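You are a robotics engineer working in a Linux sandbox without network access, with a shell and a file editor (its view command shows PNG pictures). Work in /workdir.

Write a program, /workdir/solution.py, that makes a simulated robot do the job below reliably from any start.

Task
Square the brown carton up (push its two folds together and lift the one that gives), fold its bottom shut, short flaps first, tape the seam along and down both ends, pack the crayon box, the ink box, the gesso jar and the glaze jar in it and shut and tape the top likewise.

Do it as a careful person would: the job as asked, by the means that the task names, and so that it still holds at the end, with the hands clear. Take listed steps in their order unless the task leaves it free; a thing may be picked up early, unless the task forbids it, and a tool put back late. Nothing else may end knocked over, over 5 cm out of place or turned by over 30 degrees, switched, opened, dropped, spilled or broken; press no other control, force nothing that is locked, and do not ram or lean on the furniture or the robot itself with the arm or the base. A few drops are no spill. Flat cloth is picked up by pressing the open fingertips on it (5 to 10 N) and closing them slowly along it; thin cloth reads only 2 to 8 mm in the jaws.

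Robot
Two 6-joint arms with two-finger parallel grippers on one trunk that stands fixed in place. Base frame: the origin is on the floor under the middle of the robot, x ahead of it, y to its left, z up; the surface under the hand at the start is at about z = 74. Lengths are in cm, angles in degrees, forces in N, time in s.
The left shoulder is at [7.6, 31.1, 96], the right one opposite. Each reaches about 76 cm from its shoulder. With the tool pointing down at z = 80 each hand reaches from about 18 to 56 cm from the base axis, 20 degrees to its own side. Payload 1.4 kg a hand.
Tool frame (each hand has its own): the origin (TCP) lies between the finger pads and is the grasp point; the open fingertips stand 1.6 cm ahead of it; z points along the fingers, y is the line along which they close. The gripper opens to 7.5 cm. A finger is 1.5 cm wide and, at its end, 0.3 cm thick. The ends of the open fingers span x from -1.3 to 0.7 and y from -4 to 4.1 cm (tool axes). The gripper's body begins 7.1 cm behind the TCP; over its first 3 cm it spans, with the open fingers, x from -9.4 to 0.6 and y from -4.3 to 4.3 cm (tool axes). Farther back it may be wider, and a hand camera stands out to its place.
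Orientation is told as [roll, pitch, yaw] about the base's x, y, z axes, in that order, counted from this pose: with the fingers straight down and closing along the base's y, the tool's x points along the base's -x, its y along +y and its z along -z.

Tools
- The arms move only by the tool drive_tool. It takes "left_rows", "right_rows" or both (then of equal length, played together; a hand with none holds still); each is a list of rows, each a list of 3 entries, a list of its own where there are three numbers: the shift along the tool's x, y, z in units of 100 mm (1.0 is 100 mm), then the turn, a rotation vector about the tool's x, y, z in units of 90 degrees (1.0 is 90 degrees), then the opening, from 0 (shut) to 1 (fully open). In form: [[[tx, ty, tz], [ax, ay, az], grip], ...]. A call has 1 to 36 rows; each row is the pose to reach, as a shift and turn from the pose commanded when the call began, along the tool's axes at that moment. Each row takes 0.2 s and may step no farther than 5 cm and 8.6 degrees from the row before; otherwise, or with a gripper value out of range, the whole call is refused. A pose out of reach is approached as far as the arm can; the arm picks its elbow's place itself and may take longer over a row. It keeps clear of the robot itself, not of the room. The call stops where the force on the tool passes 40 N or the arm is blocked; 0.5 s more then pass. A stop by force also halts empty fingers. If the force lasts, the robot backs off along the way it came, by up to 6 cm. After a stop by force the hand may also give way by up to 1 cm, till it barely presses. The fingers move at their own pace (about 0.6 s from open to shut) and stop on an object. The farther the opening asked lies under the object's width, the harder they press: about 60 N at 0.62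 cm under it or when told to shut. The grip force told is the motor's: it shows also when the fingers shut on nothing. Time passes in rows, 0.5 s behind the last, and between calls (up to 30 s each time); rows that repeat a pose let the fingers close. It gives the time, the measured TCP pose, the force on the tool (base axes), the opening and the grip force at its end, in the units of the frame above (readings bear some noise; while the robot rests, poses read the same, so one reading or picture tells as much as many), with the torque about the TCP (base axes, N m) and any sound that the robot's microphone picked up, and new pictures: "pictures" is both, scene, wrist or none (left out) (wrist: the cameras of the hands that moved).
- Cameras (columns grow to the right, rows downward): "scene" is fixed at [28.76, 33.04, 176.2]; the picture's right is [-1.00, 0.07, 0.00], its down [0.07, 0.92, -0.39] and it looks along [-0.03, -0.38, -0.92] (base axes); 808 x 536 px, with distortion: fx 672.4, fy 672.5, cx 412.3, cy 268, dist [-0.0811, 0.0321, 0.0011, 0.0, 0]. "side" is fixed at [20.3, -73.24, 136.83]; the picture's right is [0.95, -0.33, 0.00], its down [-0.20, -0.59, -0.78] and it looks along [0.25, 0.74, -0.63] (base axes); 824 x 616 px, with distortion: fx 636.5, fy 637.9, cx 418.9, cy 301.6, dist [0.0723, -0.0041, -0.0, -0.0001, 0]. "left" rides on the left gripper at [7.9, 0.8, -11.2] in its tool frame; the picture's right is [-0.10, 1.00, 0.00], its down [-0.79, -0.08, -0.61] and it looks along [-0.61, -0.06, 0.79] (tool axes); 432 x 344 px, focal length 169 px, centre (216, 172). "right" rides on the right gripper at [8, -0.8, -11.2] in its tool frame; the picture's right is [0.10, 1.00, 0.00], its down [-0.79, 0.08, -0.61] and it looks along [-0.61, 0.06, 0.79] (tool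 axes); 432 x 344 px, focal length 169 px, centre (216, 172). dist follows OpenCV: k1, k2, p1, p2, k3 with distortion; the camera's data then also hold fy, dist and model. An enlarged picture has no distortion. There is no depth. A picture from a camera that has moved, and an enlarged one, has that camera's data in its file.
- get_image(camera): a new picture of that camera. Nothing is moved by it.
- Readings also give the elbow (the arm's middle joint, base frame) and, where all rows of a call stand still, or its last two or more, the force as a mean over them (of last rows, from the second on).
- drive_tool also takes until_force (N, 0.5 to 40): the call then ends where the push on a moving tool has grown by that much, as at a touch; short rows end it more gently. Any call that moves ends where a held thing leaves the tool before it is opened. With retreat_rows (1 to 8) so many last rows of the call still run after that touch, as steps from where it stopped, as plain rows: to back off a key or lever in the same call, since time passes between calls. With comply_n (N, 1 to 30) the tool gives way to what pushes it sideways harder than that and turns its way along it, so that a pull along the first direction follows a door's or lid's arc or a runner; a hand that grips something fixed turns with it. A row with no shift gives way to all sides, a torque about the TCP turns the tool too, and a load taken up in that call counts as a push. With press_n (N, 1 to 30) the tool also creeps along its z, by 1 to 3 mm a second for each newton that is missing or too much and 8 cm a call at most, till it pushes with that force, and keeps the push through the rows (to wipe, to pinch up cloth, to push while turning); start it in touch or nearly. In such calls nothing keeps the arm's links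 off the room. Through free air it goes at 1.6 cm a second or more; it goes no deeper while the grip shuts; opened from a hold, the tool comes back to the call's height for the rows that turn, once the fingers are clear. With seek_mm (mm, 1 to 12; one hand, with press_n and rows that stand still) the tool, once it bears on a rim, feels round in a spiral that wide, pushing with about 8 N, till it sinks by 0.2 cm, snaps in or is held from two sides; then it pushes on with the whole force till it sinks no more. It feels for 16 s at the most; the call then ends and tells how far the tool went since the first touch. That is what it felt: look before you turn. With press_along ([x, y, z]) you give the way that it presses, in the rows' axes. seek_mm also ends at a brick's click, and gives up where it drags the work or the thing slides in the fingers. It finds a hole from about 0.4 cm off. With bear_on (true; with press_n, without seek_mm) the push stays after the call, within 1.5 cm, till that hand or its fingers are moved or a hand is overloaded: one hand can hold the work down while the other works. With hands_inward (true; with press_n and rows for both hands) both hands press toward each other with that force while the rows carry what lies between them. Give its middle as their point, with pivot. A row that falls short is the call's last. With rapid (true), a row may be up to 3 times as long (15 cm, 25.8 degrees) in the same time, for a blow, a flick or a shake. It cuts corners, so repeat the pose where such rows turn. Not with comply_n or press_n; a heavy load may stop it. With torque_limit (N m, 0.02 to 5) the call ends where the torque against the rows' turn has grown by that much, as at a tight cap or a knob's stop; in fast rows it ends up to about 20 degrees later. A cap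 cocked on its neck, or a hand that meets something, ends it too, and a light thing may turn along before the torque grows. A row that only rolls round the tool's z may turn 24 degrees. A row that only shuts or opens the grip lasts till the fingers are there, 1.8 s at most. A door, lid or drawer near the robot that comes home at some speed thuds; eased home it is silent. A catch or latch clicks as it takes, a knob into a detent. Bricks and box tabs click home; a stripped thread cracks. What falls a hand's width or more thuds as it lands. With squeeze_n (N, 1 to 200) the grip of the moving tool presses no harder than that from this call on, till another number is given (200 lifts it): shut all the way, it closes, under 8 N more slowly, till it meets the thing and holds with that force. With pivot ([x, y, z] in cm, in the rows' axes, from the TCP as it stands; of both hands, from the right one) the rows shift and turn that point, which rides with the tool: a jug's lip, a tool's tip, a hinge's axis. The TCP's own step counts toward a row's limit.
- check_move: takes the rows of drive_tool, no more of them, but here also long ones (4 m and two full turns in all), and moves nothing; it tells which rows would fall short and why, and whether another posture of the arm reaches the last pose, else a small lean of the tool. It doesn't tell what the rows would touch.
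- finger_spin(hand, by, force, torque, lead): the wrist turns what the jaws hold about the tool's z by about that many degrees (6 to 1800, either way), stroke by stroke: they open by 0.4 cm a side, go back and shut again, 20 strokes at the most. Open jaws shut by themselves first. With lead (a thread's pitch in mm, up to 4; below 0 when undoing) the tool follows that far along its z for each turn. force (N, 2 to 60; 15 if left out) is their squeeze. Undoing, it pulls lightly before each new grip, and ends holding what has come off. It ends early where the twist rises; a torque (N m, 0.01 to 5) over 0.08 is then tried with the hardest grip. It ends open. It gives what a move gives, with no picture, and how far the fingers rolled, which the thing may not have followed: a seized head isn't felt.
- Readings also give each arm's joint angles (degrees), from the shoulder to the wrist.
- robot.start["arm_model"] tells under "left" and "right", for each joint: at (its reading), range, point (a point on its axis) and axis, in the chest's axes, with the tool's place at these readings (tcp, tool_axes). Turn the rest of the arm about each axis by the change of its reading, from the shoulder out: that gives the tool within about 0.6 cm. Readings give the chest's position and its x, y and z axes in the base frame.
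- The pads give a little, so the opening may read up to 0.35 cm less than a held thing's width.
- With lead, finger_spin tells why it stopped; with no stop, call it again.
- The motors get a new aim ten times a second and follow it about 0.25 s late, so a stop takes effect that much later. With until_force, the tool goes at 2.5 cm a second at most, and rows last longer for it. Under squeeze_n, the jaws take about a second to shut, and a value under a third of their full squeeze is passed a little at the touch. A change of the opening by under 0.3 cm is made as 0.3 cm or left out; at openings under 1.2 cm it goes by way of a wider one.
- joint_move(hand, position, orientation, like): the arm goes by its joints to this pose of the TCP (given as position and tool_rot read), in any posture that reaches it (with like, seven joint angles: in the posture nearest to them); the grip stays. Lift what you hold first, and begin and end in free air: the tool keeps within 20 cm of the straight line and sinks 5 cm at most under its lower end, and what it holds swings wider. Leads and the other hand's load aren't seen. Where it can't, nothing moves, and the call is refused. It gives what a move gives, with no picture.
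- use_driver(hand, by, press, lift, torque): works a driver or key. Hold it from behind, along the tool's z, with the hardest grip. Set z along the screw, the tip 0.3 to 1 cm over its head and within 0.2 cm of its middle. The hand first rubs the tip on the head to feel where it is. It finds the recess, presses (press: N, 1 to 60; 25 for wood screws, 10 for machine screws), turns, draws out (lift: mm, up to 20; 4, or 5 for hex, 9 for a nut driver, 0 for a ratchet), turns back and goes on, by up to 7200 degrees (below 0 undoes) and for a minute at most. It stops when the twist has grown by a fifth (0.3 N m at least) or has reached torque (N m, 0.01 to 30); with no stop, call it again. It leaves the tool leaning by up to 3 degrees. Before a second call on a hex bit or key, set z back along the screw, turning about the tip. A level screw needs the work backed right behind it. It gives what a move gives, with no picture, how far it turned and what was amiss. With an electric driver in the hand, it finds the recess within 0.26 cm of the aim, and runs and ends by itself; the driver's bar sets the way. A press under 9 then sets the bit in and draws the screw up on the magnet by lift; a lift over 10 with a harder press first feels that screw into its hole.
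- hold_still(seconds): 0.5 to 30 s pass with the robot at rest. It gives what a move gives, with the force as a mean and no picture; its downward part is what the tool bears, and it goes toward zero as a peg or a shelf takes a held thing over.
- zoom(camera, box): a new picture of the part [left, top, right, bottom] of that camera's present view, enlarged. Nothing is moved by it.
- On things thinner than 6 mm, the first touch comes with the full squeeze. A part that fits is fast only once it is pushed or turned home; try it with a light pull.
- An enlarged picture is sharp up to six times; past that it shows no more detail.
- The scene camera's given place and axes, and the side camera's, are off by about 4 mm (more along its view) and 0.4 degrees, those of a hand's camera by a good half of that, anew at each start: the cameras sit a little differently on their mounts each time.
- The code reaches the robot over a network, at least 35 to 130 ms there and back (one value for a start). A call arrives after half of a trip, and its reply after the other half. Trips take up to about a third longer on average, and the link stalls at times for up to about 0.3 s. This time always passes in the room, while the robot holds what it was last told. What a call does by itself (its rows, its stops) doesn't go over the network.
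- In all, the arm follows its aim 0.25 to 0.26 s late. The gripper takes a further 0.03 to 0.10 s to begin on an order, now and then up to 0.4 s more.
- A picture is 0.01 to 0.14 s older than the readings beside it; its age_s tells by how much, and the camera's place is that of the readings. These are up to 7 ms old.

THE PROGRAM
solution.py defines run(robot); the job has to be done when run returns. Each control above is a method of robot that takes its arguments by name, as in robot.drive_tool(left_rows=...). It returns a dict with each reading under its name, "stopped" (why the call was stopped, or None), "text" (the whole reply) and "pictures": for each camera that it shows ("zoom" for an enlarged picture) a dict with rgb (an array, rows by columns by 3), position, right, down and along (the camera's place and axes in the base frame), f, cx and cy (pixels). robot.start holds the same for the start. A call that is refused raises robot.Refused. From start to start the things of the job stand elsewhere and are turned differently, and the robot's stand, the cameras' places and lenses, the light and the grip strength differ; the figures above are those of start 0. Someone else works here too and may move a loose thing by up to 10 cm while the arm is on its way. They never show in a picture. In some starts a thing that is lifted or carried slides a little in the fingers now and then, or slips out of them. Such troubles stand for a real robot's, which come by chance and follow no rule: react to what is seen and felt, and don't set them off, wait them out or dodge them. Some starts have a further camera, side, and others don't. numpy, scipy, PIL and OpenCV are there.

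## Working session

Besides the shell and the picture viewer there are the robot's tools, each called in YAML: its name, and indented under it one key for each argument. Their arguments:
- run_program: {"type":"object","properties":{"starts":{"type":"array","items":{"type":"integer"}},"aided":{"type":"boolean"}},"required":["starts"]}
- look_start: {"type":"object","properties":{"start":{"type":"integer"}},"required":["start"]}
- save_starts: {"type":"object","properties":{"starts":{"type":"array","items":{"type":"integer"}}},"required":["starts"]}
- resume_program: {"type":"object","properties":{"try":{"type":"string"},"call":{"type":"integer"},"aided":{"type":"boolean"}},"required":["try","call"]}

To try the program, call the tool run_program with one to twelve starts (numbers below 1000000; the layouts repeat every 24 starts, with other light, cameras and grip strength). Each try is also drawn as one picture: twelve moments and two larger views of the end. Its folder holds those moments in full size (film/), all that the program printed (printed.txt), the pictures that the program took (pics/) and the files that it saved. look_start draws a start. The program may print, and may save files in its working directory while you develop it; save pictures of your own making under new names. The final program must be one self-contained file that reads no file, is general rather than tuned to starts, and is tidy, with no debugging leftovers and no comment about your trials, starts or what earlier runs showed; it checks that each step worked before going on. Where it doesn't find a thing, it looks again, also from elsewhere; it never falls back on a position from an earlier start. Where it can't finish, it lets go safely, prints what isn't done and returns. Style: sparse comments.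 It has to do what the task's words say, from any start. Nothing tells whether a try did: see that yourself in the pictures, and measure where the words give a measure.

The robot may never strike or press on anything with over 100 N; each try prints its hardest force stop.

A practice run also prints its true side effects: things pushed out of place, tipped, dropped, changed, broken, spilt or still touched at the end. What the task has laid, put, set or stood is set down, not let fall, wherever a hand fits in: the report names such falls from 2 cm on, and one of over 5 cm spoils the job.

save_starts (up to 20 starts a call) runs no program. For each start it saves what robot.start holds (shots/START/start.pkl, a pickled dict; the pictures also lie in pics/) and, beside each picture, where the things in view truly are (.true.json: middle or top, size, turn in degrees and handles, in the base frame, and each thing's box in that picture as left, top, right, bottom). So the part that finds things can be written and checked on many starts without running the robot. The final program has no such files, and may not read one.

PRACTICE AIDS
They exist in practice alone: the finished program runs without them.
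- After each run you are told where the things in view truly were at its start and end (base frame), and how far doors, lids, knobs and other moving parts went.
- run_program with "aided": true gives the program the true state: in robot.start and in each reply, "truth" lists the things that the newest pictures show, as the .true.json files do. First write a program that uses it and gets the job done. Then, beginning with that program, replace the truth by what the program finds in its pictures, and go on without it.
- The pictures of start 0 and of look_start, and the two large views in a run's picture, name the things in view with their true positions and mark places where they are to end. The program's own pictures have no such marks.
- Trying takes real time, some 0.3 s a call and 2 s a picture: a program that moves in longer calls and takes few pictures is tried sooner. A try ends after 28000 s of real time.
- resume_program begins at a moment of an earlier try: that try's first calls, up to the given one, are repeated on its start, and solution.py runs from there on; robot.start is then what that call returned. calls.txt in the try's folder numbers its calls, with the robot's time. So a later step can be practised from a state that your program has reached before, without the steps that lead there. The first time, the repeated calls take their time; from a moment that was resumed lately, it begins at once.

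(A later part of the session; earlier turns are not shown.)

```bash
cd /workdir; ls; wc -l src/*.py; cat dev/mk2.py; cat dev/dryall.sh
```

```text
__pycache__
dev
pics
runs
shots
solution.py
src
start0
tmp
  228 src/a_geometry.py
  228 src/b_view.py
  181 src/c_rig.py
  108 src/d_calibrate.py
  138 src/e_things.py
  210 src/f_bench.py
  227 src/g_fold.py
  125 src/h_hold.py
  198 src/i_tape.py
  116 src/j_pack.py
  116 src/k_job.py
 1875 total
"""mk2.py LAST [RUN FIRST] [extra.py]"""
import sys,glob,pickle,base64
a=[x for x in sys.argv[1:] if not x.endswith('.py')]; ex=[x for x in sys.argv[1:] if x.endswith('.py')]
src=''.join(open(f).read() for f in sorted(glob.glob('/workdir/src/*.py')))+open('/workdir/dev/tail.py').read()+''.join('\n\n'+open(f).read() for f in ex)
last=int(a[0]); first=base=0; state=''
if len(a)>1:
    run=glob.glob(f'/workdir/runs/{a[1]}*')[0]; first=int(a[2])
    base,blob=pickle.load(open(run+'/log.pkl','rb'))['marks'][first]; state=base64.b64encode(blob).decode()
    print('resume',run.split('/')[-1],'call',base)
open('/workdir/solution.py','w').write(src+f'\nFIRST, LAST, BASE, STATE = {first}, {last}, {base}, {state!r}\n')
compile(open('/workdir/solution.py').read(),'solution.py','exec')
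#!/bin/bash
# dryall.sh LAST layouts...
L=$1; shift; ks=${@:-$(seq 0 23)}
export OMP_NUM_THREADS=1 OPENBLAS_NUM_THREADS=1
echo $ks | tr ' ' '\n' | xargs -P 2 -I{} sh -c "python3 /workdir/dev/dry.py $L {} > /workdir/tmp/dry_{}.txt 2>&1"
for k in $ks; do cat /workdir/tmp/dry_$k.txt; done | sed "s/'//g; s/<lambda>, //; s/, glide\]/]/; s/\.0,/,/g; s/    stage/   /"
```

```bash
cd /workdir; cat src/a_geometry.py src/b_view.py src/c_rig.py
```

```text
"""Squares up a carton, tapes its bottom, packs the paint kit in it and tapes the top.

Lengths are in cm, angles in degrees, forces in N. Poses are 4 x 4 matrices in the base frame,
as the cameras see it once arms and cameras have been calibrated against each other.
"""
import re
from copy import deepcopy
from itertools import product

import cv2
import numpy as np
from scipy import ndimage
from scipy.spatial.transform import Rotation

EX, EY, EZ = np.eye(3)
ZERO = np.zeros(3)
DOWN = np.diag([-1.0, 1.0, -1.0])
SIGN = {'left': 1.0, 'right': -1.0}
OTHER = {'left': 'right', 'right': 'left'}


class Trouble(Exception):
    """A step did not go as planned."""


# ---------------------------------------------------------------- geometry

def norm(v):
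    return np.linalg.norm(v, axis=-1)


def unit(v):
    return np.asarray(v, float) / norm(v)[..., None]


def sin(a):
    return np.sin(np.radians(a))


def cos(a):
    return np.cos(np.radians(a))


def bearing(v):
    return np.degrees(np.arctan2(v[1], v[0]))


def wrap(a, period=360.0):
    return (a + period / 2) % period - period / 2


def rot(axis, angle=1.0):
    return cv2.Rodrigues(np.asarray(axis, float) * np.radians(angle))[0]


def rotvec(R):
    return np.degrees(Rotation.from_matrix(R).as_rotvec())


def pose(p=(0, 0, 0), R=np.eye(3)):
    T = np.eye(4)
    T[:3, :3], T[:3, 3] = R, p
    return T


def level(p, yaw=0.0):
    return pose(p, rot(EZ, yaw))


def nudge(x):
    return pose(x[:3], rot(x[3:]))


def inv(T):
    return pose(-T[:3, :3].T @ T[:3, 3], T[:3, :3].T)


def at(T, p):
    return np.asarray(p, float) @ T[:3, :3].T + T[:3, 3]


def moved(T, shift):
    return pose(T[:3, 3] + shift, T[:3, :3])


def apart(A, B):
    """The distance and the turn between two poses."""
    trace = np.trace(A[:3, :3].T @ B[:3, :3])
    return norm(A[:3, 3] - B[:3, 3]), np.degrees(np.arccos(np.clip((trace - 1) / 2, -1, 1)))


def blend(A, B, s):
    return pose(A[:3, 3] * (1 - s) + B[:3, 3] * s, A[:3, :3] @ rot(rotvec(A[:3, :3].T @ B[:3, :3]), s))


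def axes(z, x):
    z = unit(z)
    x = unit(x - z * np.dot(x, z))
    return np.column_stack([x, np.cross(z, x), z])


def tool(p, yaw=0.0, pitch=0.0, roll=0.0, twist=0.0, point=(0, 0, 0)):
    """The tool with its `point` at p; from straight down, pitch points it ahead and roll to the left."""
    R = rot(EZ, yaw) @ rot(EY, -pitch) @ rot(EX, roll) @ DOWN @ rot(EZ, twist)
    return pose(p - R @ point, R)


def carried(T, balls):
    return np.column_stack([at(T, balls[:, :3]), balls[:, 3]])


def beads(a, b, radius, count):
    return np.column_stack([np.linspace(a, b, count), np.full(count, radius)])


def ball_gap(A, B):
    return (norm(A[:, None, :3] - B[None, :, :3]) - A[:, None, 3] - B[None, :, 3]).min()


class Block:
    """A box to keep clear of."""

    def __init__(self, T, low, high):
        self.back, self.low, self.high = inv(T), np.array(low, float), np.array(high, float)

    def gap(self, balls):
        P = at(self.back, balls[:, :3])
        out = np.maximum(self.low - P, P - self.high)
        return (norm(np.maximum(out, 0)) + np.minimum(out.max(1), 0) - balls[:, 3]).min()


# ---------------------------------------------------------------- arms

FINGER = np.array([(0, 0.15, 1.1, 0.55), (-0.6, 0.4, -0.6, 1.0), (-0.8, 0.7, -2.6, 1.3), (-3.0, 0.7, -2.8, 1.2),
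                   (-1.0, 1.2, -5.2, 1.6), (-5.0, 1.0, -4.8, 1.5), (-8.2, 1.2, -6.2, 1.7)])
PALM = np.array([(x, y, -8.2, 2.0) for x in (-7.6, -4.4, -1.2) for y in (-2.6, 2.6)]
                + [(-4.4, 0, -12, 3.2), (-4.4, 0, -16.6, 3.8), (8.5, 0, -12, 2.4), (5, 0, -13.2, 1.2), (1.5, 0, -14, 1.2)])
SPAN = 7.5
TIP = np.array([0, 0, 1.6])


def hand_balls(grip):
    finger = FINGER + [0, grip * SPAN / 2, 0, 0]
    return np.vstack([finger, finger * [1, -1, 1, 1], PALM])


class Arm:
    """Kinematics, softness and calibration of one arm. Joints: turn, shoulder, elbow, pitch, swing, roll."""
    UPPER, FORE, BEND, WRIST, HAND, OFFSET = 26.4, 25.22, 13.76, 7.39, 16.64, 4.39
    LOW = np.array([-148.0, -88, 24, -88, 2, -118])
    HIGH = np.array([173.0, 118, 175, 88, 178, 118])
    # Degrees per N m: what the motors give, and what gives behind them without showing in the readings.
    GIVE = np.degrees(1 / np.array([350, 350, 350, 13.5, 13.5, 10]))
    FLEX = np.array([0, 0.04, 0.04, 0.25, 0.75, 1.0])

    def __init__(self, side):
        self.sign = -SIGN[side]
        self.base = np.array([6.0, 30.0 * SIGN[side], 96.0])
        self.calibrate(np.zeros(18))

    def calibrate(self, x):
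        self.offsets, self.mount = x[:6], nudge(x[6:12])
        self.stand = pose(self.base) @ nudge(x[12:]) @ pose(-self.base)

    def links(self, q):
        """A point on each joint's axis, those axes and the tool, for an ideal arm."""
        s, turned = self.sign, rot(EZ, self.sign * q[0])
        pitched = turned @ rot(EY, q[1] + q[2] + q[3])
        shoulder = self.base + 2.0 * turned[:, 0]
        elbow = shoulder + self.UPPER * turned @ rot(EY, q[1])[:, 2]
        wrist = elbow + self.FORE * turned @ rot(EY, q[1] + q[2] - self.BEND)[:, 2]
        swing = wrist + self.WRIST * pitched[:, 2]
        R = pitched @ rot(EX, s * (q[4] - 90)) @ rot(EZ, s * q[5])
        return (np.array([self.base, shoulder, elbow, wrist, swing, swing]),
                np.array([s * EZ, *[turned[:, 1]] * 3, s * pitched[:, 0], s * R[:, 2]]),
                pose(swing + R @ [self.OFFSET, 0, self.HAND], R))

    def ideal_joints(self, T):
        s, R = self.sign, T[:3, :3]
        v = T[:3, 3] - R @ [self.OFFSET, 0, self.HAND] - self.base
        M = rot(EZ, -bearing(v)) @ R
        pitch = 110 + wrap(bearing([M[2, 2], M[0, 2]]) - 110)
        out, up = norm(v[:2]) - 2.0 - self.WRIST * sin(pitch), v[2] - self.WRIST * cos(pitch)
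        stretch = (out ** 2 + up ** 2 - self.UPPER ** 2 - self.FORE ** 2) / (2 * self.UPPER * self.FORE)
        knee = np.degrees(np.arccos(np.clip(stretch, -1, 1)))
        shoulder = bearing([up, out]) - bearing([self.UPPER + self.FORE * cos(knee), self.FORE * sin(knee)])
        elbow = knee + self.BEND - 100 * max(stretch - 1, 0)
        swing = 90 - s * np.degrees(np.arcsin(np.clip(M[1, 2], -1, 1)))
        return np.array([s * bearing(v), shoulder, elbow, pitch - shoulder - elbow, swing, s * bearing([M[1, 1], M[1, 0]])])

    def joints(self, T):
        return self.ideal_joints(inv(self.stand) @ T)

    def place(self, q):
        return self.stand @ self.links(q)[2]

    def sag(self, q):
        P, A, T = self.links(q)
        masses = [(1.0, (P[1] + P[2]) / 2, 2), (1.0, (P[2] + P[3]) / 2, 3), (0.5, P[4], 4), (0.9, at(T, [-3, 0, -10]), 6)]
        lever = sum(kg * (p - P) * (np.arange(6) < above)[:, None] for kg, p, above in masses)
        return self.FLEX * 0.0981 * (A[:, 1] * lever[:, 0] - A[:, 0] * lever[:, 1])

    def to_readings(self, T):
        q = self.joints(T)
        return self.links(q - self.offsets - self.sag(q))[2]

    def from_readings(self, T, command=None):
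        q = self.ideal_joints(T)
        strain = 0 if command is None else (q - self.ideal_joints(command)) * self.FLEX / self.GIVE
        return self.place(q + self.offsets + self.sag(q + self.offsets) + strain)

    def pushing(self, T, *loads):
        """The aim under which the tool stands at T while it exerts each (force, point of the tool)."""
        q = self.joints(T)
        P, A, U = self.links(q)
        torque = sum((A * np.cross(at(U, point) - P, force)).sum(1) for force, point in loads) / 100
        return self.place(q + (self.GIVE + self.FLEX) * torque)

    def margin(self, q):
        return min(np.minimum(a - self.LOW, self.HIGH - a).min() for a in (q, q - self.offsets))

    def balls(self, q, grip=0.0, load=None):
        """Hand, load, wrist motor, forearm and, as the last five, the upper arm."""
        P, A, T = self.links(q)
        hand = hand_balls(grip) if load is None else np.vstack([hand_balls(grip), load])
        motor = beads(P[4] - 5 * self.sign * A[4], P[4] - 7.5 * self.sign * A[4], 3.3, 2)
        return carried(self.stand, np.vstack([carried(T, hand), motor, beads(P[4], P[3], 4.2, 3), beads(P[3], P[2], 4.2, 6)[1:],
                                              beads(P[2], P[1], 4.8, 6)[1:]]))
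# ---------------------------------------------------------------- pictures

# Ranges of hue (degrees), saturation and value.
COLOURS = {'card': ((24, 46), (60, 190), (25, 300)), 'mat': ((105, 180), (25, 140), (40, 300)),
           'blue': ((198, 268), (30, 300), (20, 300)), 'red': ((-40, 14), (45, 300), (25, 300)),
           'yellow': ((38, 64), (120, 300), (90, 300)), 'white': ((-99, 400), (-99, 32), (195, 300)),
           'tape': ((20, 44), (110, 300), (20, 300)), 'dark': ((-99, 400), (-99, 300), (-99, 105))}


class View:
    """A picture with its camera, and the balls that stand for the robot in it."""

    def __init__(self, picture, T=None, robot=np.zeros((0, 4))):
        self.picture, self.robot = picture, robot
        self.rgb = np.ascontiguousarray(picture['rgb'], np.uint8)
        self.size = np.array(self.rgb.shape[1::-1])
        self.T = pose(picture['position'], axes(picture['along'], np.array(picture['right']))) if T is None else T
        self.eye = self.T[:3, 3]
        self.K = np.array([[picture['f'], 0, picture['cx'] - 0.5], [0, picture.get('fy', picture['f']), picture['cy'] - 0.5], [0, 0, 1]])
        self.dist = np.array(picture.get('dist', np.zeros(5)), float)
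        self.cache = {}

    def at(self, T):
        return View(self.picture, T, self.robot)

    def scale(self, p):
        return self.K[0, 0] / norm(p - self.eye)

    def pixels(self, P):
        Q = (np.asarray(P) - self.eye) @ self.T[:3, :3]
        depth = np.maximum(Q[..., 2], 1e-3)
        x, y = Q[..., 0] / depth, Q[..., 1] / depth
        if self.dist.any():
            k1, k2, p1, p2, k3 = self.dist
            r2 = np.minimum(x * x + y * y, 1.5)
            gain = 1 + r2 * (k1 + r2 * (k2 + r2 * k3))
            x, y = x * gain + 2 * p1 * x * y + p2 * (r2 + 2 * x * x), y * gain + p1 * (r2 + 2 * y * y) + 2 * p2 * x * y
        return np.stack([x * self.K[0, 0] + self.K[0, 2], y * self.K[1, 1] + self.K[1, 2]], -1)

    def rays(self, uv):
        """Directions in the camera's own axes."""
        flat = cv2.undistortPoints(np.asarray(uv, float).reshape(-1, 1, 2), self.K, self.dist).reshape(-1, 2)
        return unit(np.column_stack([flat, np.ones(len(flat))]))

    def unhidden(self):
        """1 where the robot does not cover the picture."""
        if 'unhidden' not in self.cache:
            width, height = self.size // 4
            rays = self.rays(np.mgrid[:height, :width][::-1].reshape(2, -1).T * 4 + 1.5) @ self.T[:3, :3].T
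            to = self.robot[:, :3] - self.eye
            far = norm(to) > self.robot[:, 3] + 2.5
            limit = np.sqrt(1 - ((self.robot[far, 3] + 0.3) / norm(to[far])) ** 2)
            free = (rays @ unit(to[far]).T < limit).all(1).reshape(height, width)
            self.cache['unhidden'] = cv2.resize(free.astype(np.float32), tuple(self.size))
        return self.cache['unhidden']

    def colour(self, name):
        """From -1 to 1: how well each pixel has that colour; 0 where the robot is in the way."""
        if name not in self.cache:
            hsv = cv2.cvtColor(cv2.GaussianBlur(self.rgb, (0, 0), 1.0), cv2.COLOR_RGB2HSV).astype(np.float32)
            hsv[..., 0] = (2 * hsv[..., 0] + 60) % 360 - 60
            low, high = np.array(COLOURS[name], np.float32).T
            depth = np.minimum(hsv - low, high - hsv) / np.float32([4, 12, 12])
            self.cache[name] = np.clip(depth.min(2), -1, 1) * self.unhidden()
        return self.cache[name]

    def edges(self, blur):
        """Edges as the cosine and sine of twice their direction, spread by `blur` pixels."""
        if 'edges' not in self.cache:
            smooth = cv2.GaussianBlur(self.rgb.astype(np.float32), (0, 0), 1.1)
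            dx, dy = cv2.Sobel(smooth, -1, 1, 0), cv2.Sobel(smooth, -1, 0, 1)
            channel = (dx ** 2 + dy ** 2).argmax(2)[..., None]
            dx, dy = (np.take_along_axis(d, channel, 2)[..., 0] for d in (dx, dy))
            strength, angle = cv2.cartToPolar(dx, dy)
            ridge = cv2.Canny(np.int16(4 * dx), np.int16(4 * dy), 20, 40, L2gradient=True) > 0
            weight = ridge * strength ** 2 / (strength ** 2 + 22 ** 2) / np.maximum(abs(np.cos(angle)), abs(np.sin(angle)))
            self.cache['edges'] = -np.dstack([np.cos(2 * angle), np.sin(2 * angle)]) * (weight * self.unhidden())[..., None]
        blur = max(1.0, round(2 * blur) / 2)
        if blur not in self.cache:
            spread = cv2.GaussianBlur(self.cache['edges'], (0, 0), blur) * (2.5 * blur)
            self.cache[blur] = (spread / (1 + norm(spread) ** 4)[..., None] ** 0.25).astype(np.float32)
        return self.cache[blur]

    def sample(self, layer, P):
        return cv2.remap(layer, self.pixels(P).astype(np.float32), None, cv2.INTER_LINEAR)


class Solid:
    """A convex prism with points strewn along its edges and over its ends."""

    def __init__(self, outline, z0, z1, colour, step):
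        A = np.array(outline, float)
        D = np.roll(A, -1, 0) - A
        out = unit(np.column_stack([D[:, 1], -D[:, 0], np.zeros(len(A))]))
        self.planes = np.vstack([np.column_stack([out, -(out[:, :2] * A).sum(1)]), [0, 0, 1, -z1], [0, 0, -1, z0]])
        lines = [(np.r_[a, z], np.r_[d, 0]) for a, d in zip(A, D) for z in (z0, z1)]
        if len(A) == 4:
            lines += [(np.r_[a, z0], (z1 - z0) * EZ) for a in A]
        edges = [(a + s * d, unit(d)) for a, d in lines for n in [round(norm(d) / step + 0.1)] for s in (np.arange(n) + 0.5) / n]
        self.edges, self.along = np.array(edges).transpose(1, 0, 2)
        low, high = A.min(0), A.max(0)
        counts = np.ceil((high - low) / (2 * step)).astype(int)
        grid = low + (high - low) * (np.array(list(np.ndindex(*counts))) + 0.5) / counts
        grid = grid[(grid @ self.planes[:-2, :2].T + self.planes[:-2, 3] < -0.1).all(1)]
        self.faces = np.array([np.r_[p, z] for p in grid for z in (z0, z1)] if colour else []).reshape(-1, 3)
        self.colour = colour


def slab(low, high, colour, step):
    return Solid([low[:2], (high[0], low[1]), high[:2], (low[0], high[1])], low[2], high[2], colour, step)


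def drum(middle, radius, z0, z1, colour, step):
    turns = np.linspace(0, 360, max(8, round(6 * radius / step)), endpoint=False)
    return Solid(np.array(middle) + radius * np.column_stack([cos(turns), sin(turns)]), z0, z1, colour, step)


class Shape:
    """Placed solids, to be compared with pictures."""

    def __init__(self, parts, screens=()):
        self.edges = np.vstack([at(T, solid.edges) for solid, T in parts])
        self.along = np.vstack([solid.along @ T[:3, :3].T for solid, T in parts])
        self.faces = np.vstack([at(T, solid.faces) for solid, T in parts])
        self.colours = np.array([solid.colour for solid, _ in parts for _ in solid.faces])
        planes = [solid.planes @ inv(T) for solid, T in [*parts, *screens]]
        self.planes, self.firsts = np.vstack(planes), np.cumsum([0] + [len(p) for p in planes[:-1]])
        self.middle = self.edges.mean(0)

    def gap(self, balls):
        outside = self.planes[:, :3] @ balls[:, :3].T + self.planes[:, 3:]
        return (np.maximum.reduceat(outside, self.firsts) - balls[:, 3]).min()

    def visible(self, P, eye):
        outside = self.planes[:, :3] @ P.T + self.planes[:, 3:] + 0.04
        rate = self.planes[:, :3] @ (eye - P).T
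        reach = -outside / np.where(rate == 0, 1e-9, rate)
        enter = np.maximum.reduceat(np.where(rate < 0, reach, 0), self.firsts)
        leave = np.minimum.reduceat(np.where(rate >= 0, reach, 1), self.firsts)
        return (np.maximum(enter, 0) >= np.minimum(leave, 1)).all(0)

    def matches(self, view, blur, shifts):
        """The edge points in sight, how much of an edge each stands for, and for each shift how well each is matched."""
        seen = self.visible(self.edges, view.eye)
        P, scale = self.edges[seen], view.scale(self.middle)
        if not len(P):
            return P, np.zeros(0), np.zeros((len(shifts), 0)), np.zeros((len(shifts), 0))
        run = (view.pixels(P + 0.01 * self.along[seen]) - view.pixels(P)) / (0.01 * scale)
        angle = 2 * np.arctan2(run[:, 1], run[:, 0])
        found = view.sample(view.edges(blur * scale), P + shifts[:, None])
        return (P, np.minimum(1, 1.5 * norm(run)), found[..., 0] * np.cos(angle) + found[..., 1] * np.sin(angle),
                view.sample(view.unhidden(), P + shifts[:, None]))

    def compare(self, view, blur, shifts=np.zeros((1, 3))):
        """For each shift: the match of edges, that of colours, and the share of the shape that is in sight."""
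        _, weight, match, sight = self.matches(view, blur, shifts)
        colour, seen = np.zeros(len(shifts)), self.visible(self.faces, view.eye)
        for name in set(self.colours[seen]):
            P = self.faces[seen & (self.colours == name)]
            colour = colour + view.sample(view.colour(name), P + shifts[:, None]).sum(1) / len(self.faces)
        return np.array([match @ weight / len(self.edges), colour, sight @ weight / len(self.edges)])

    def explains(self, views):
        """The length of the pictures' edges that it accounts for, each counted once, less what it wrongly expects."""
        total = 0.0
        for view in views:
            P, _, match, sight = self.matches(view, 0.25, np.zeros((1, 3)))
            uv = view.pixels(P) / view.scale(self.middle)
            total += ((match - 0.3 * sight) / np.maximum(1 - norm(uv[:, None] - uv), 0).sum(1)).sum()
        return total

    def score(self, views, blur, shifts=np.zeros((1, 3))):
        return sum([1, 0.5, -0.15] @ self.compare(view, blur, shifts) * min(1, view.scale(self.middle) / 7) for view in views)

    def quality(self, views):
        """The share of the edges in sight that is found, likewise of the colour, and how much is in sight."""
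        edge, colour, sight = sum(self.compare(view, 0.15)[:, 0] for view in views)
        return edge / max(sight, 1e-3), colour / max(sight, 1e-3), sight


def clearest(shape, views, count):
    worth = lambda view: shape.compare(view, 0.4)[2, 0] * min(view.scale(shape.middle), 9) * unit(view.eye - shape.middle)[2]
    return sorted(views, key=worth, reverse=True)[:count]


def sweep(build, guess, views, reach, turn, turn_step):
    """The best place (x, y, yaw, ...) on a grid round the guess."""
    line = np.arange(-round(reach / 0.7), round(reach / 0.7) + 1) * 0.7
    shifts = np.array([(x, y, 0) for x in line for y in line if x * x + y * y <= (reach + 0.5) ** 2])
    best = (-np.inf, None)
    for yaw in np.arange(-round(turn / turn_step), round(turn / turn_step) + 1) * turn_step:
        x = np.array(guess, float)
        x[2] += yaw
        scores = build(x).score(views, 0.5, shifts)
        x[:2] += shifts[scores.argmax(), :2]
        best = max(best, (scores.max(), x), key=lambda entry: entry[0])
    return best[1]


def refine(build, guess, views, steps, blurs=(0.4, 0.2, 0.1)):
    """Climbs to the best match, one parameter at a time; a step of 0 leaves a parameter alone."""
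    x = np.array(guess, float)
    for blur in blurs:
        best = build(x).score(views, blur)[0]
        for size in (blur, blur / 2):
            for _ in range(5):
                before = best
                for move in np.diag(np.array(steps, float) * size)[np.flatnonzero(steps)]:
                    for trial in (x + move, x - move):
                        score = build(trial).score(views, blur)[0]
                        if score > best:
                            best, x = score, trial
                            break
                if best == before:
                    break
    return x


def colour_plan(views, name, z):
    """How far the views agree on a colour at height z, on a grid of 1 cm. Also gives the grid's points."""
    X, Y = np.mgrid[15:95, -80:50]
    P = np.dstack([X, Y, np.full(X.shape, z)])
    steep = [np.clip(-unit(P - view.eye)[..., 2], 0, 1) ** 2 for view in views]
    votes = sum(view.sample(view.colour(name), P) * w for view, w in zip(views, steep))
    voters = sum(view.sample(view.unhidden(), P) * w for view, w in zip(views, steep))
    return (votes + voters) / 2 / (voters + 0.1), P[..., :2]


# ---------------------------------------------------------------- moving and looking

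TRUNK = [Block(np.eye(4), [-8, -46, 0], [16.4, 46, 86]), Block(np.eye(4), [-8, -3.5, 0], [-1.5, 3.5, 200])]
PARK = {'left': tool([22, 58, 100], 40, 20), 'right': tool([22, -55, 100], -40, 20)}


def spaced(last, stations, cm, deg):
    """Steps of at most that size from the hands' last poses through the stations."""
    steps = []
    for station in stations:
        count = int((np.array([apart(last[side], T) for side, T in station.items()]) / [cm, deg]).max()) + 1
        steps += [{side: blend(last[side], T, (i + 1) / count) for side, T in station.items()} for i in range(count)]
        last = station
    return steps


class Rig:
    """The robot, spoken to in calibrated poses."""

    def __init__(self, robot):
        self.robot, self.now = robot, robot.start
        self.arm = {side: Arm(side) for side in SIGN}
        self.sent = {side: self.reading(side) for side in SIGN}
        self.grip = {side: min(1.0, self.width(side) / SPAN) for side in SIGN}
        self.load, self.weight, self.aims = dict.fromkeys(SIGN), dict.fromkeys(SIGN, (ZERO, ZERO)), {}
        self.adrift, self.stop = set(), {}
        self.lens = {camera: View(robot.start['pictures'][camera]) for camera in ('scene', *SIGN)}
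        self.mount = {side: inv(self.sent[side]) @ self.lens[side].T for side in SIGN}
        self.scene_error = np.eye(4)
        self.heard = ''

    def reading(self, side):
        R = Rotation.from_euler('xyz', self.now[side + '_tool_rot'], degrees=True).as_matrix()
        return pose(self.now[side + '_position'], R @ DOWN)

    def tcp(self, side):
        return self.arm[side].from_readings(self.reading(side), self.sent[side])

    def aim(self, side):
        return self.aims[side] if side in self.aims else self.tcp(side)

    def width(self, side):
        return self.now[side + '_grip_width']

    def balls(self, side, loaded=True):
        arm = self.arm[side]
        return arm.balls(arm.joints(self.tcp(side)), min(1.0, self.width(side) / SPAN), self.load[side] if loaded else None)

    def play(self, steps, **options):
        """Sends the hands through their poses, a step to a row, bearing what they carry."""
        told = [{side: self.arm[side].to_readings(self.arm[side].pushing(T, self.weight[side])) for side, T in step.items()} for step in steps]
        told, self.heard = spaced(self.sent, told, 4.9, 8.5), ''
        while told:
            batch, told = told[:36], told[36:]
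            rows = {side + '_rows': [[(D[:3, 3] / 10).tolist(), (rotvec(D[:3, :3]) / 90).tolist(), float(self.grip[side])]
                                     for D in (inv(self.sent[side]) @ step[side] for step in batch)] for side in batch[0]}
            try:
                self.now = self.robot.drive_tool(pictures='none', **rows, **options)
            except self.robot.Refused as refusal:
                raise Trouble(f'a move was refused: {refusal}')
            self.heard += str(self.now.get('heard') or '')
            self.stop.update({side: self.tcp(side) for side in SIGN if self.now['stopped'] or self.width(side) > 1})
            short = np.zeros(2)
            if self.now['stopped'] or 'out of reach' in self.now['text']:
                short = np.array(re.findall(r'short by ([\d.]+) cm and ([\d.]+) deg', self.now['text']) or [(9, 9)], float)
                self.adrift = set(SIGN)
            if self.now['stopped'] or (short > [1, 3]).any():
                self.sent.update({side: self.reading(side) for side in batch[0]})
                self.aims.update({side: self.tcp(side) for side in batch[0]})
                raise Trouble(f'a move was cut short: {self.now["stopped"] or "out of reach"}')
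            self.sent.update(batch[-1])
        self.aims.update(steps[-1])

    def glide(self, *stations, cm=2.5, deg=6.0, rest=0, **options):
        """Straight moves through the stations, each a pose for one hand or both."""
        for station in stations:
            for side, T in station.items():
                if self.arm[side].margin(self.arm[side].joints(T)) < 0:
                    raise Trouble(f'a pose is out of reach of the {side} arm')
        steps = spaced({side: self.aim(side) for side in SIGN}, stations, cm, deg)
        self.play(steps + steps[-1:] * rest, **options)

    def settle(self, poses, points, within=0.07):
        """Corrects the aims until each hand's point stands where its pose has it. Returns the corrections."""
        trims = dict.fromkeys(poses, ZERO)
        for _ in range(6):
            self.glide({side: moved(T, trims[side]) for side, T in poses.items()}, cm=1.0, rest=1)
            misses = {side: at(T, points[side]) - at(self.tcp(side), points[side]) for side, T in poses.items()}
            if all(abs(miss[2]) < within and norm(miss) < 3 * within for miss in misses.values()):
                break
            trims = {side: np.clip(trims[side] + 0.8 * misses[side], -1.2, 1.2) for side in poses}
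        return trims

    def jaws(self, side, grip, **options):
        self.grip[side] = grip
        self.play([{side: self.aim(side)}] * 2, **options)
        return self.width(side)

    def wait(self, seconds):
        self.now = self.robot.hold_still(seconds=seconds)

    def clearance(self, side, q, blocks, other=None, grip=None, load=None):
        balls = self.arm[side].balls(q, self.grip[side] if grip is None else grip, self.load[side] if load is None else load)
        gaps = [block.gap(balls) for block in blocks] + [block.gap(balls[:-5]) - 1 for block in TRUNK]
        return min(gaps + ([] if other is None else [ball_gap(balls, other) - 1.5]))

    def route(self, side, start, goal, blocks):
        """Postures that lead round the blocks and the other arm."""
        arm, other = self.arm[side], self.balls(OTHER[side]) + [0, 0, 0, 3.5]
        room = lambda q: self.clearance(side, q, blocks, other)
        ends = [(q, room(q)) for q in (start, goal)]
        need = lambda q: min([3.0] + [gap - 0.3 + 0.06 * norm(q - end) for end, gap in ends])

        def free(a, b):
            shares = np.linspace(0, 1, int(abs(b - a).max() / 2.5) + 2)[1:]
            return all(room(q) >= need(q) for q in a + np.outer(shares, b - a))

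        if free(start, goal):
            return [start, goal]
        random, trees = np.random.default_rng(0), ([[start]], [[goal]])
        for attempt in range(1500):
            tree, far = trees[attempt % 2], trees[1 - attempt % 2]
            q = start + (goal - start) * random.random() + random.normal(size=6) * min(45, 10 + attempt / 4)
            branch = min(tree, key=lambda b: norm(b[-1] - q))
            q = branch[-1] + (q - branch[-1]) * min(1, 40 / norm(q - branch[-1]))
            if arm.margin(q) > 5 and free(branch[-1], q):
                tree.append(branch + [q])
                link = min(far, key=lambda b: norm(b[-1] - q))
                if free(q, link[-1]):
                    way = (tree[-1] + link[::-1])[::1 if attempt % 2 == 0 else -1]
                    short, i = way[:1], 0
                    while i < len(way) - 1:
                        i = next(j for j in range(len(way) - 1, i, -1) if j == i + 1 or free(way[i], way[j]))
                        short.append(way[i])
                    return short
        raise Trouble(f'the {side} arm finds no free way')

    def travel(self, side, T, blocks, cm=3.8, deg=7.5):
        arm = self.arm[side]
        if arm.margin(arm.joints(T)) < 0:
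            raise Trouble(f'a pose is out of reach of the {side} arm')
        way = self.route(side, arm.joints(self.aim(side)), arm.joints(T), blocks)
        path = []
        for a, b in zip(way, way[1:]):
            probe = [arm.place(q) for q in np.linspace(a, b, 11)]
            count = int(10 * (np.array([apart(A, B) for A, B in zip(probe, probe[1:])]) / [cm, deg]).max()) + 1
            path += [arm.place(q) for q in np.linspace(a, b, count + 1)[1:]]
        self.play([{side: T} for T in path + path[-1:]])
        if side in self.adrift:
            self.anchor(side)

    def anchor(self, side):
        """After a stop the pose that the arm was last told is unknown; an absolute move sets it anew."""
        T = self.sent[side]
        angles = Rotation.from_matrix(T[:3, :3] @ DOWN).as_euler('xyz', degrees=True)
        try:
            self.now = self.robot.joint_move(hand=side, position=T[:3, 3].tolist(), orientation=angles.tolist(),
                                             like=list(self.now[side + '_joint angles']))
            self.adrift.discard(side)
        except self.robot.Refused:
            pass

    def camera_pose(self, camera):
        if camera == 'scene':
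            return self.lens[camera].T @ self.scene_error
        return self.tcp(camera) @ self.mount[camera] @ self.arm[camera].mount

    def view(self, camera, target=None, radius=None):
        """A new picture; with a target, enlarged to that radius round it."""
        T = self.camera_pose(camera)
        if target is None:
            picture = self.robot.get_image(camera=camera)['pictures'][camera]
        else:
            whole = self.lens[camera].at(T)
            half = np.clip(radius * whole.scale(target) / whole.size[1], 0.08, 0.5) * whole.size
            middle = np.clip(whole.pixels(target), half, whole.size - half)
            box = np.r_[middle - half, middle + half].astype(int).tolist()
            picture = self.robot.zoom(camera=camera, box=box)['pictures']['zoom']
        return View(picture, T, np.vstack([self.balls(side, False) for side in SIGN]))
```

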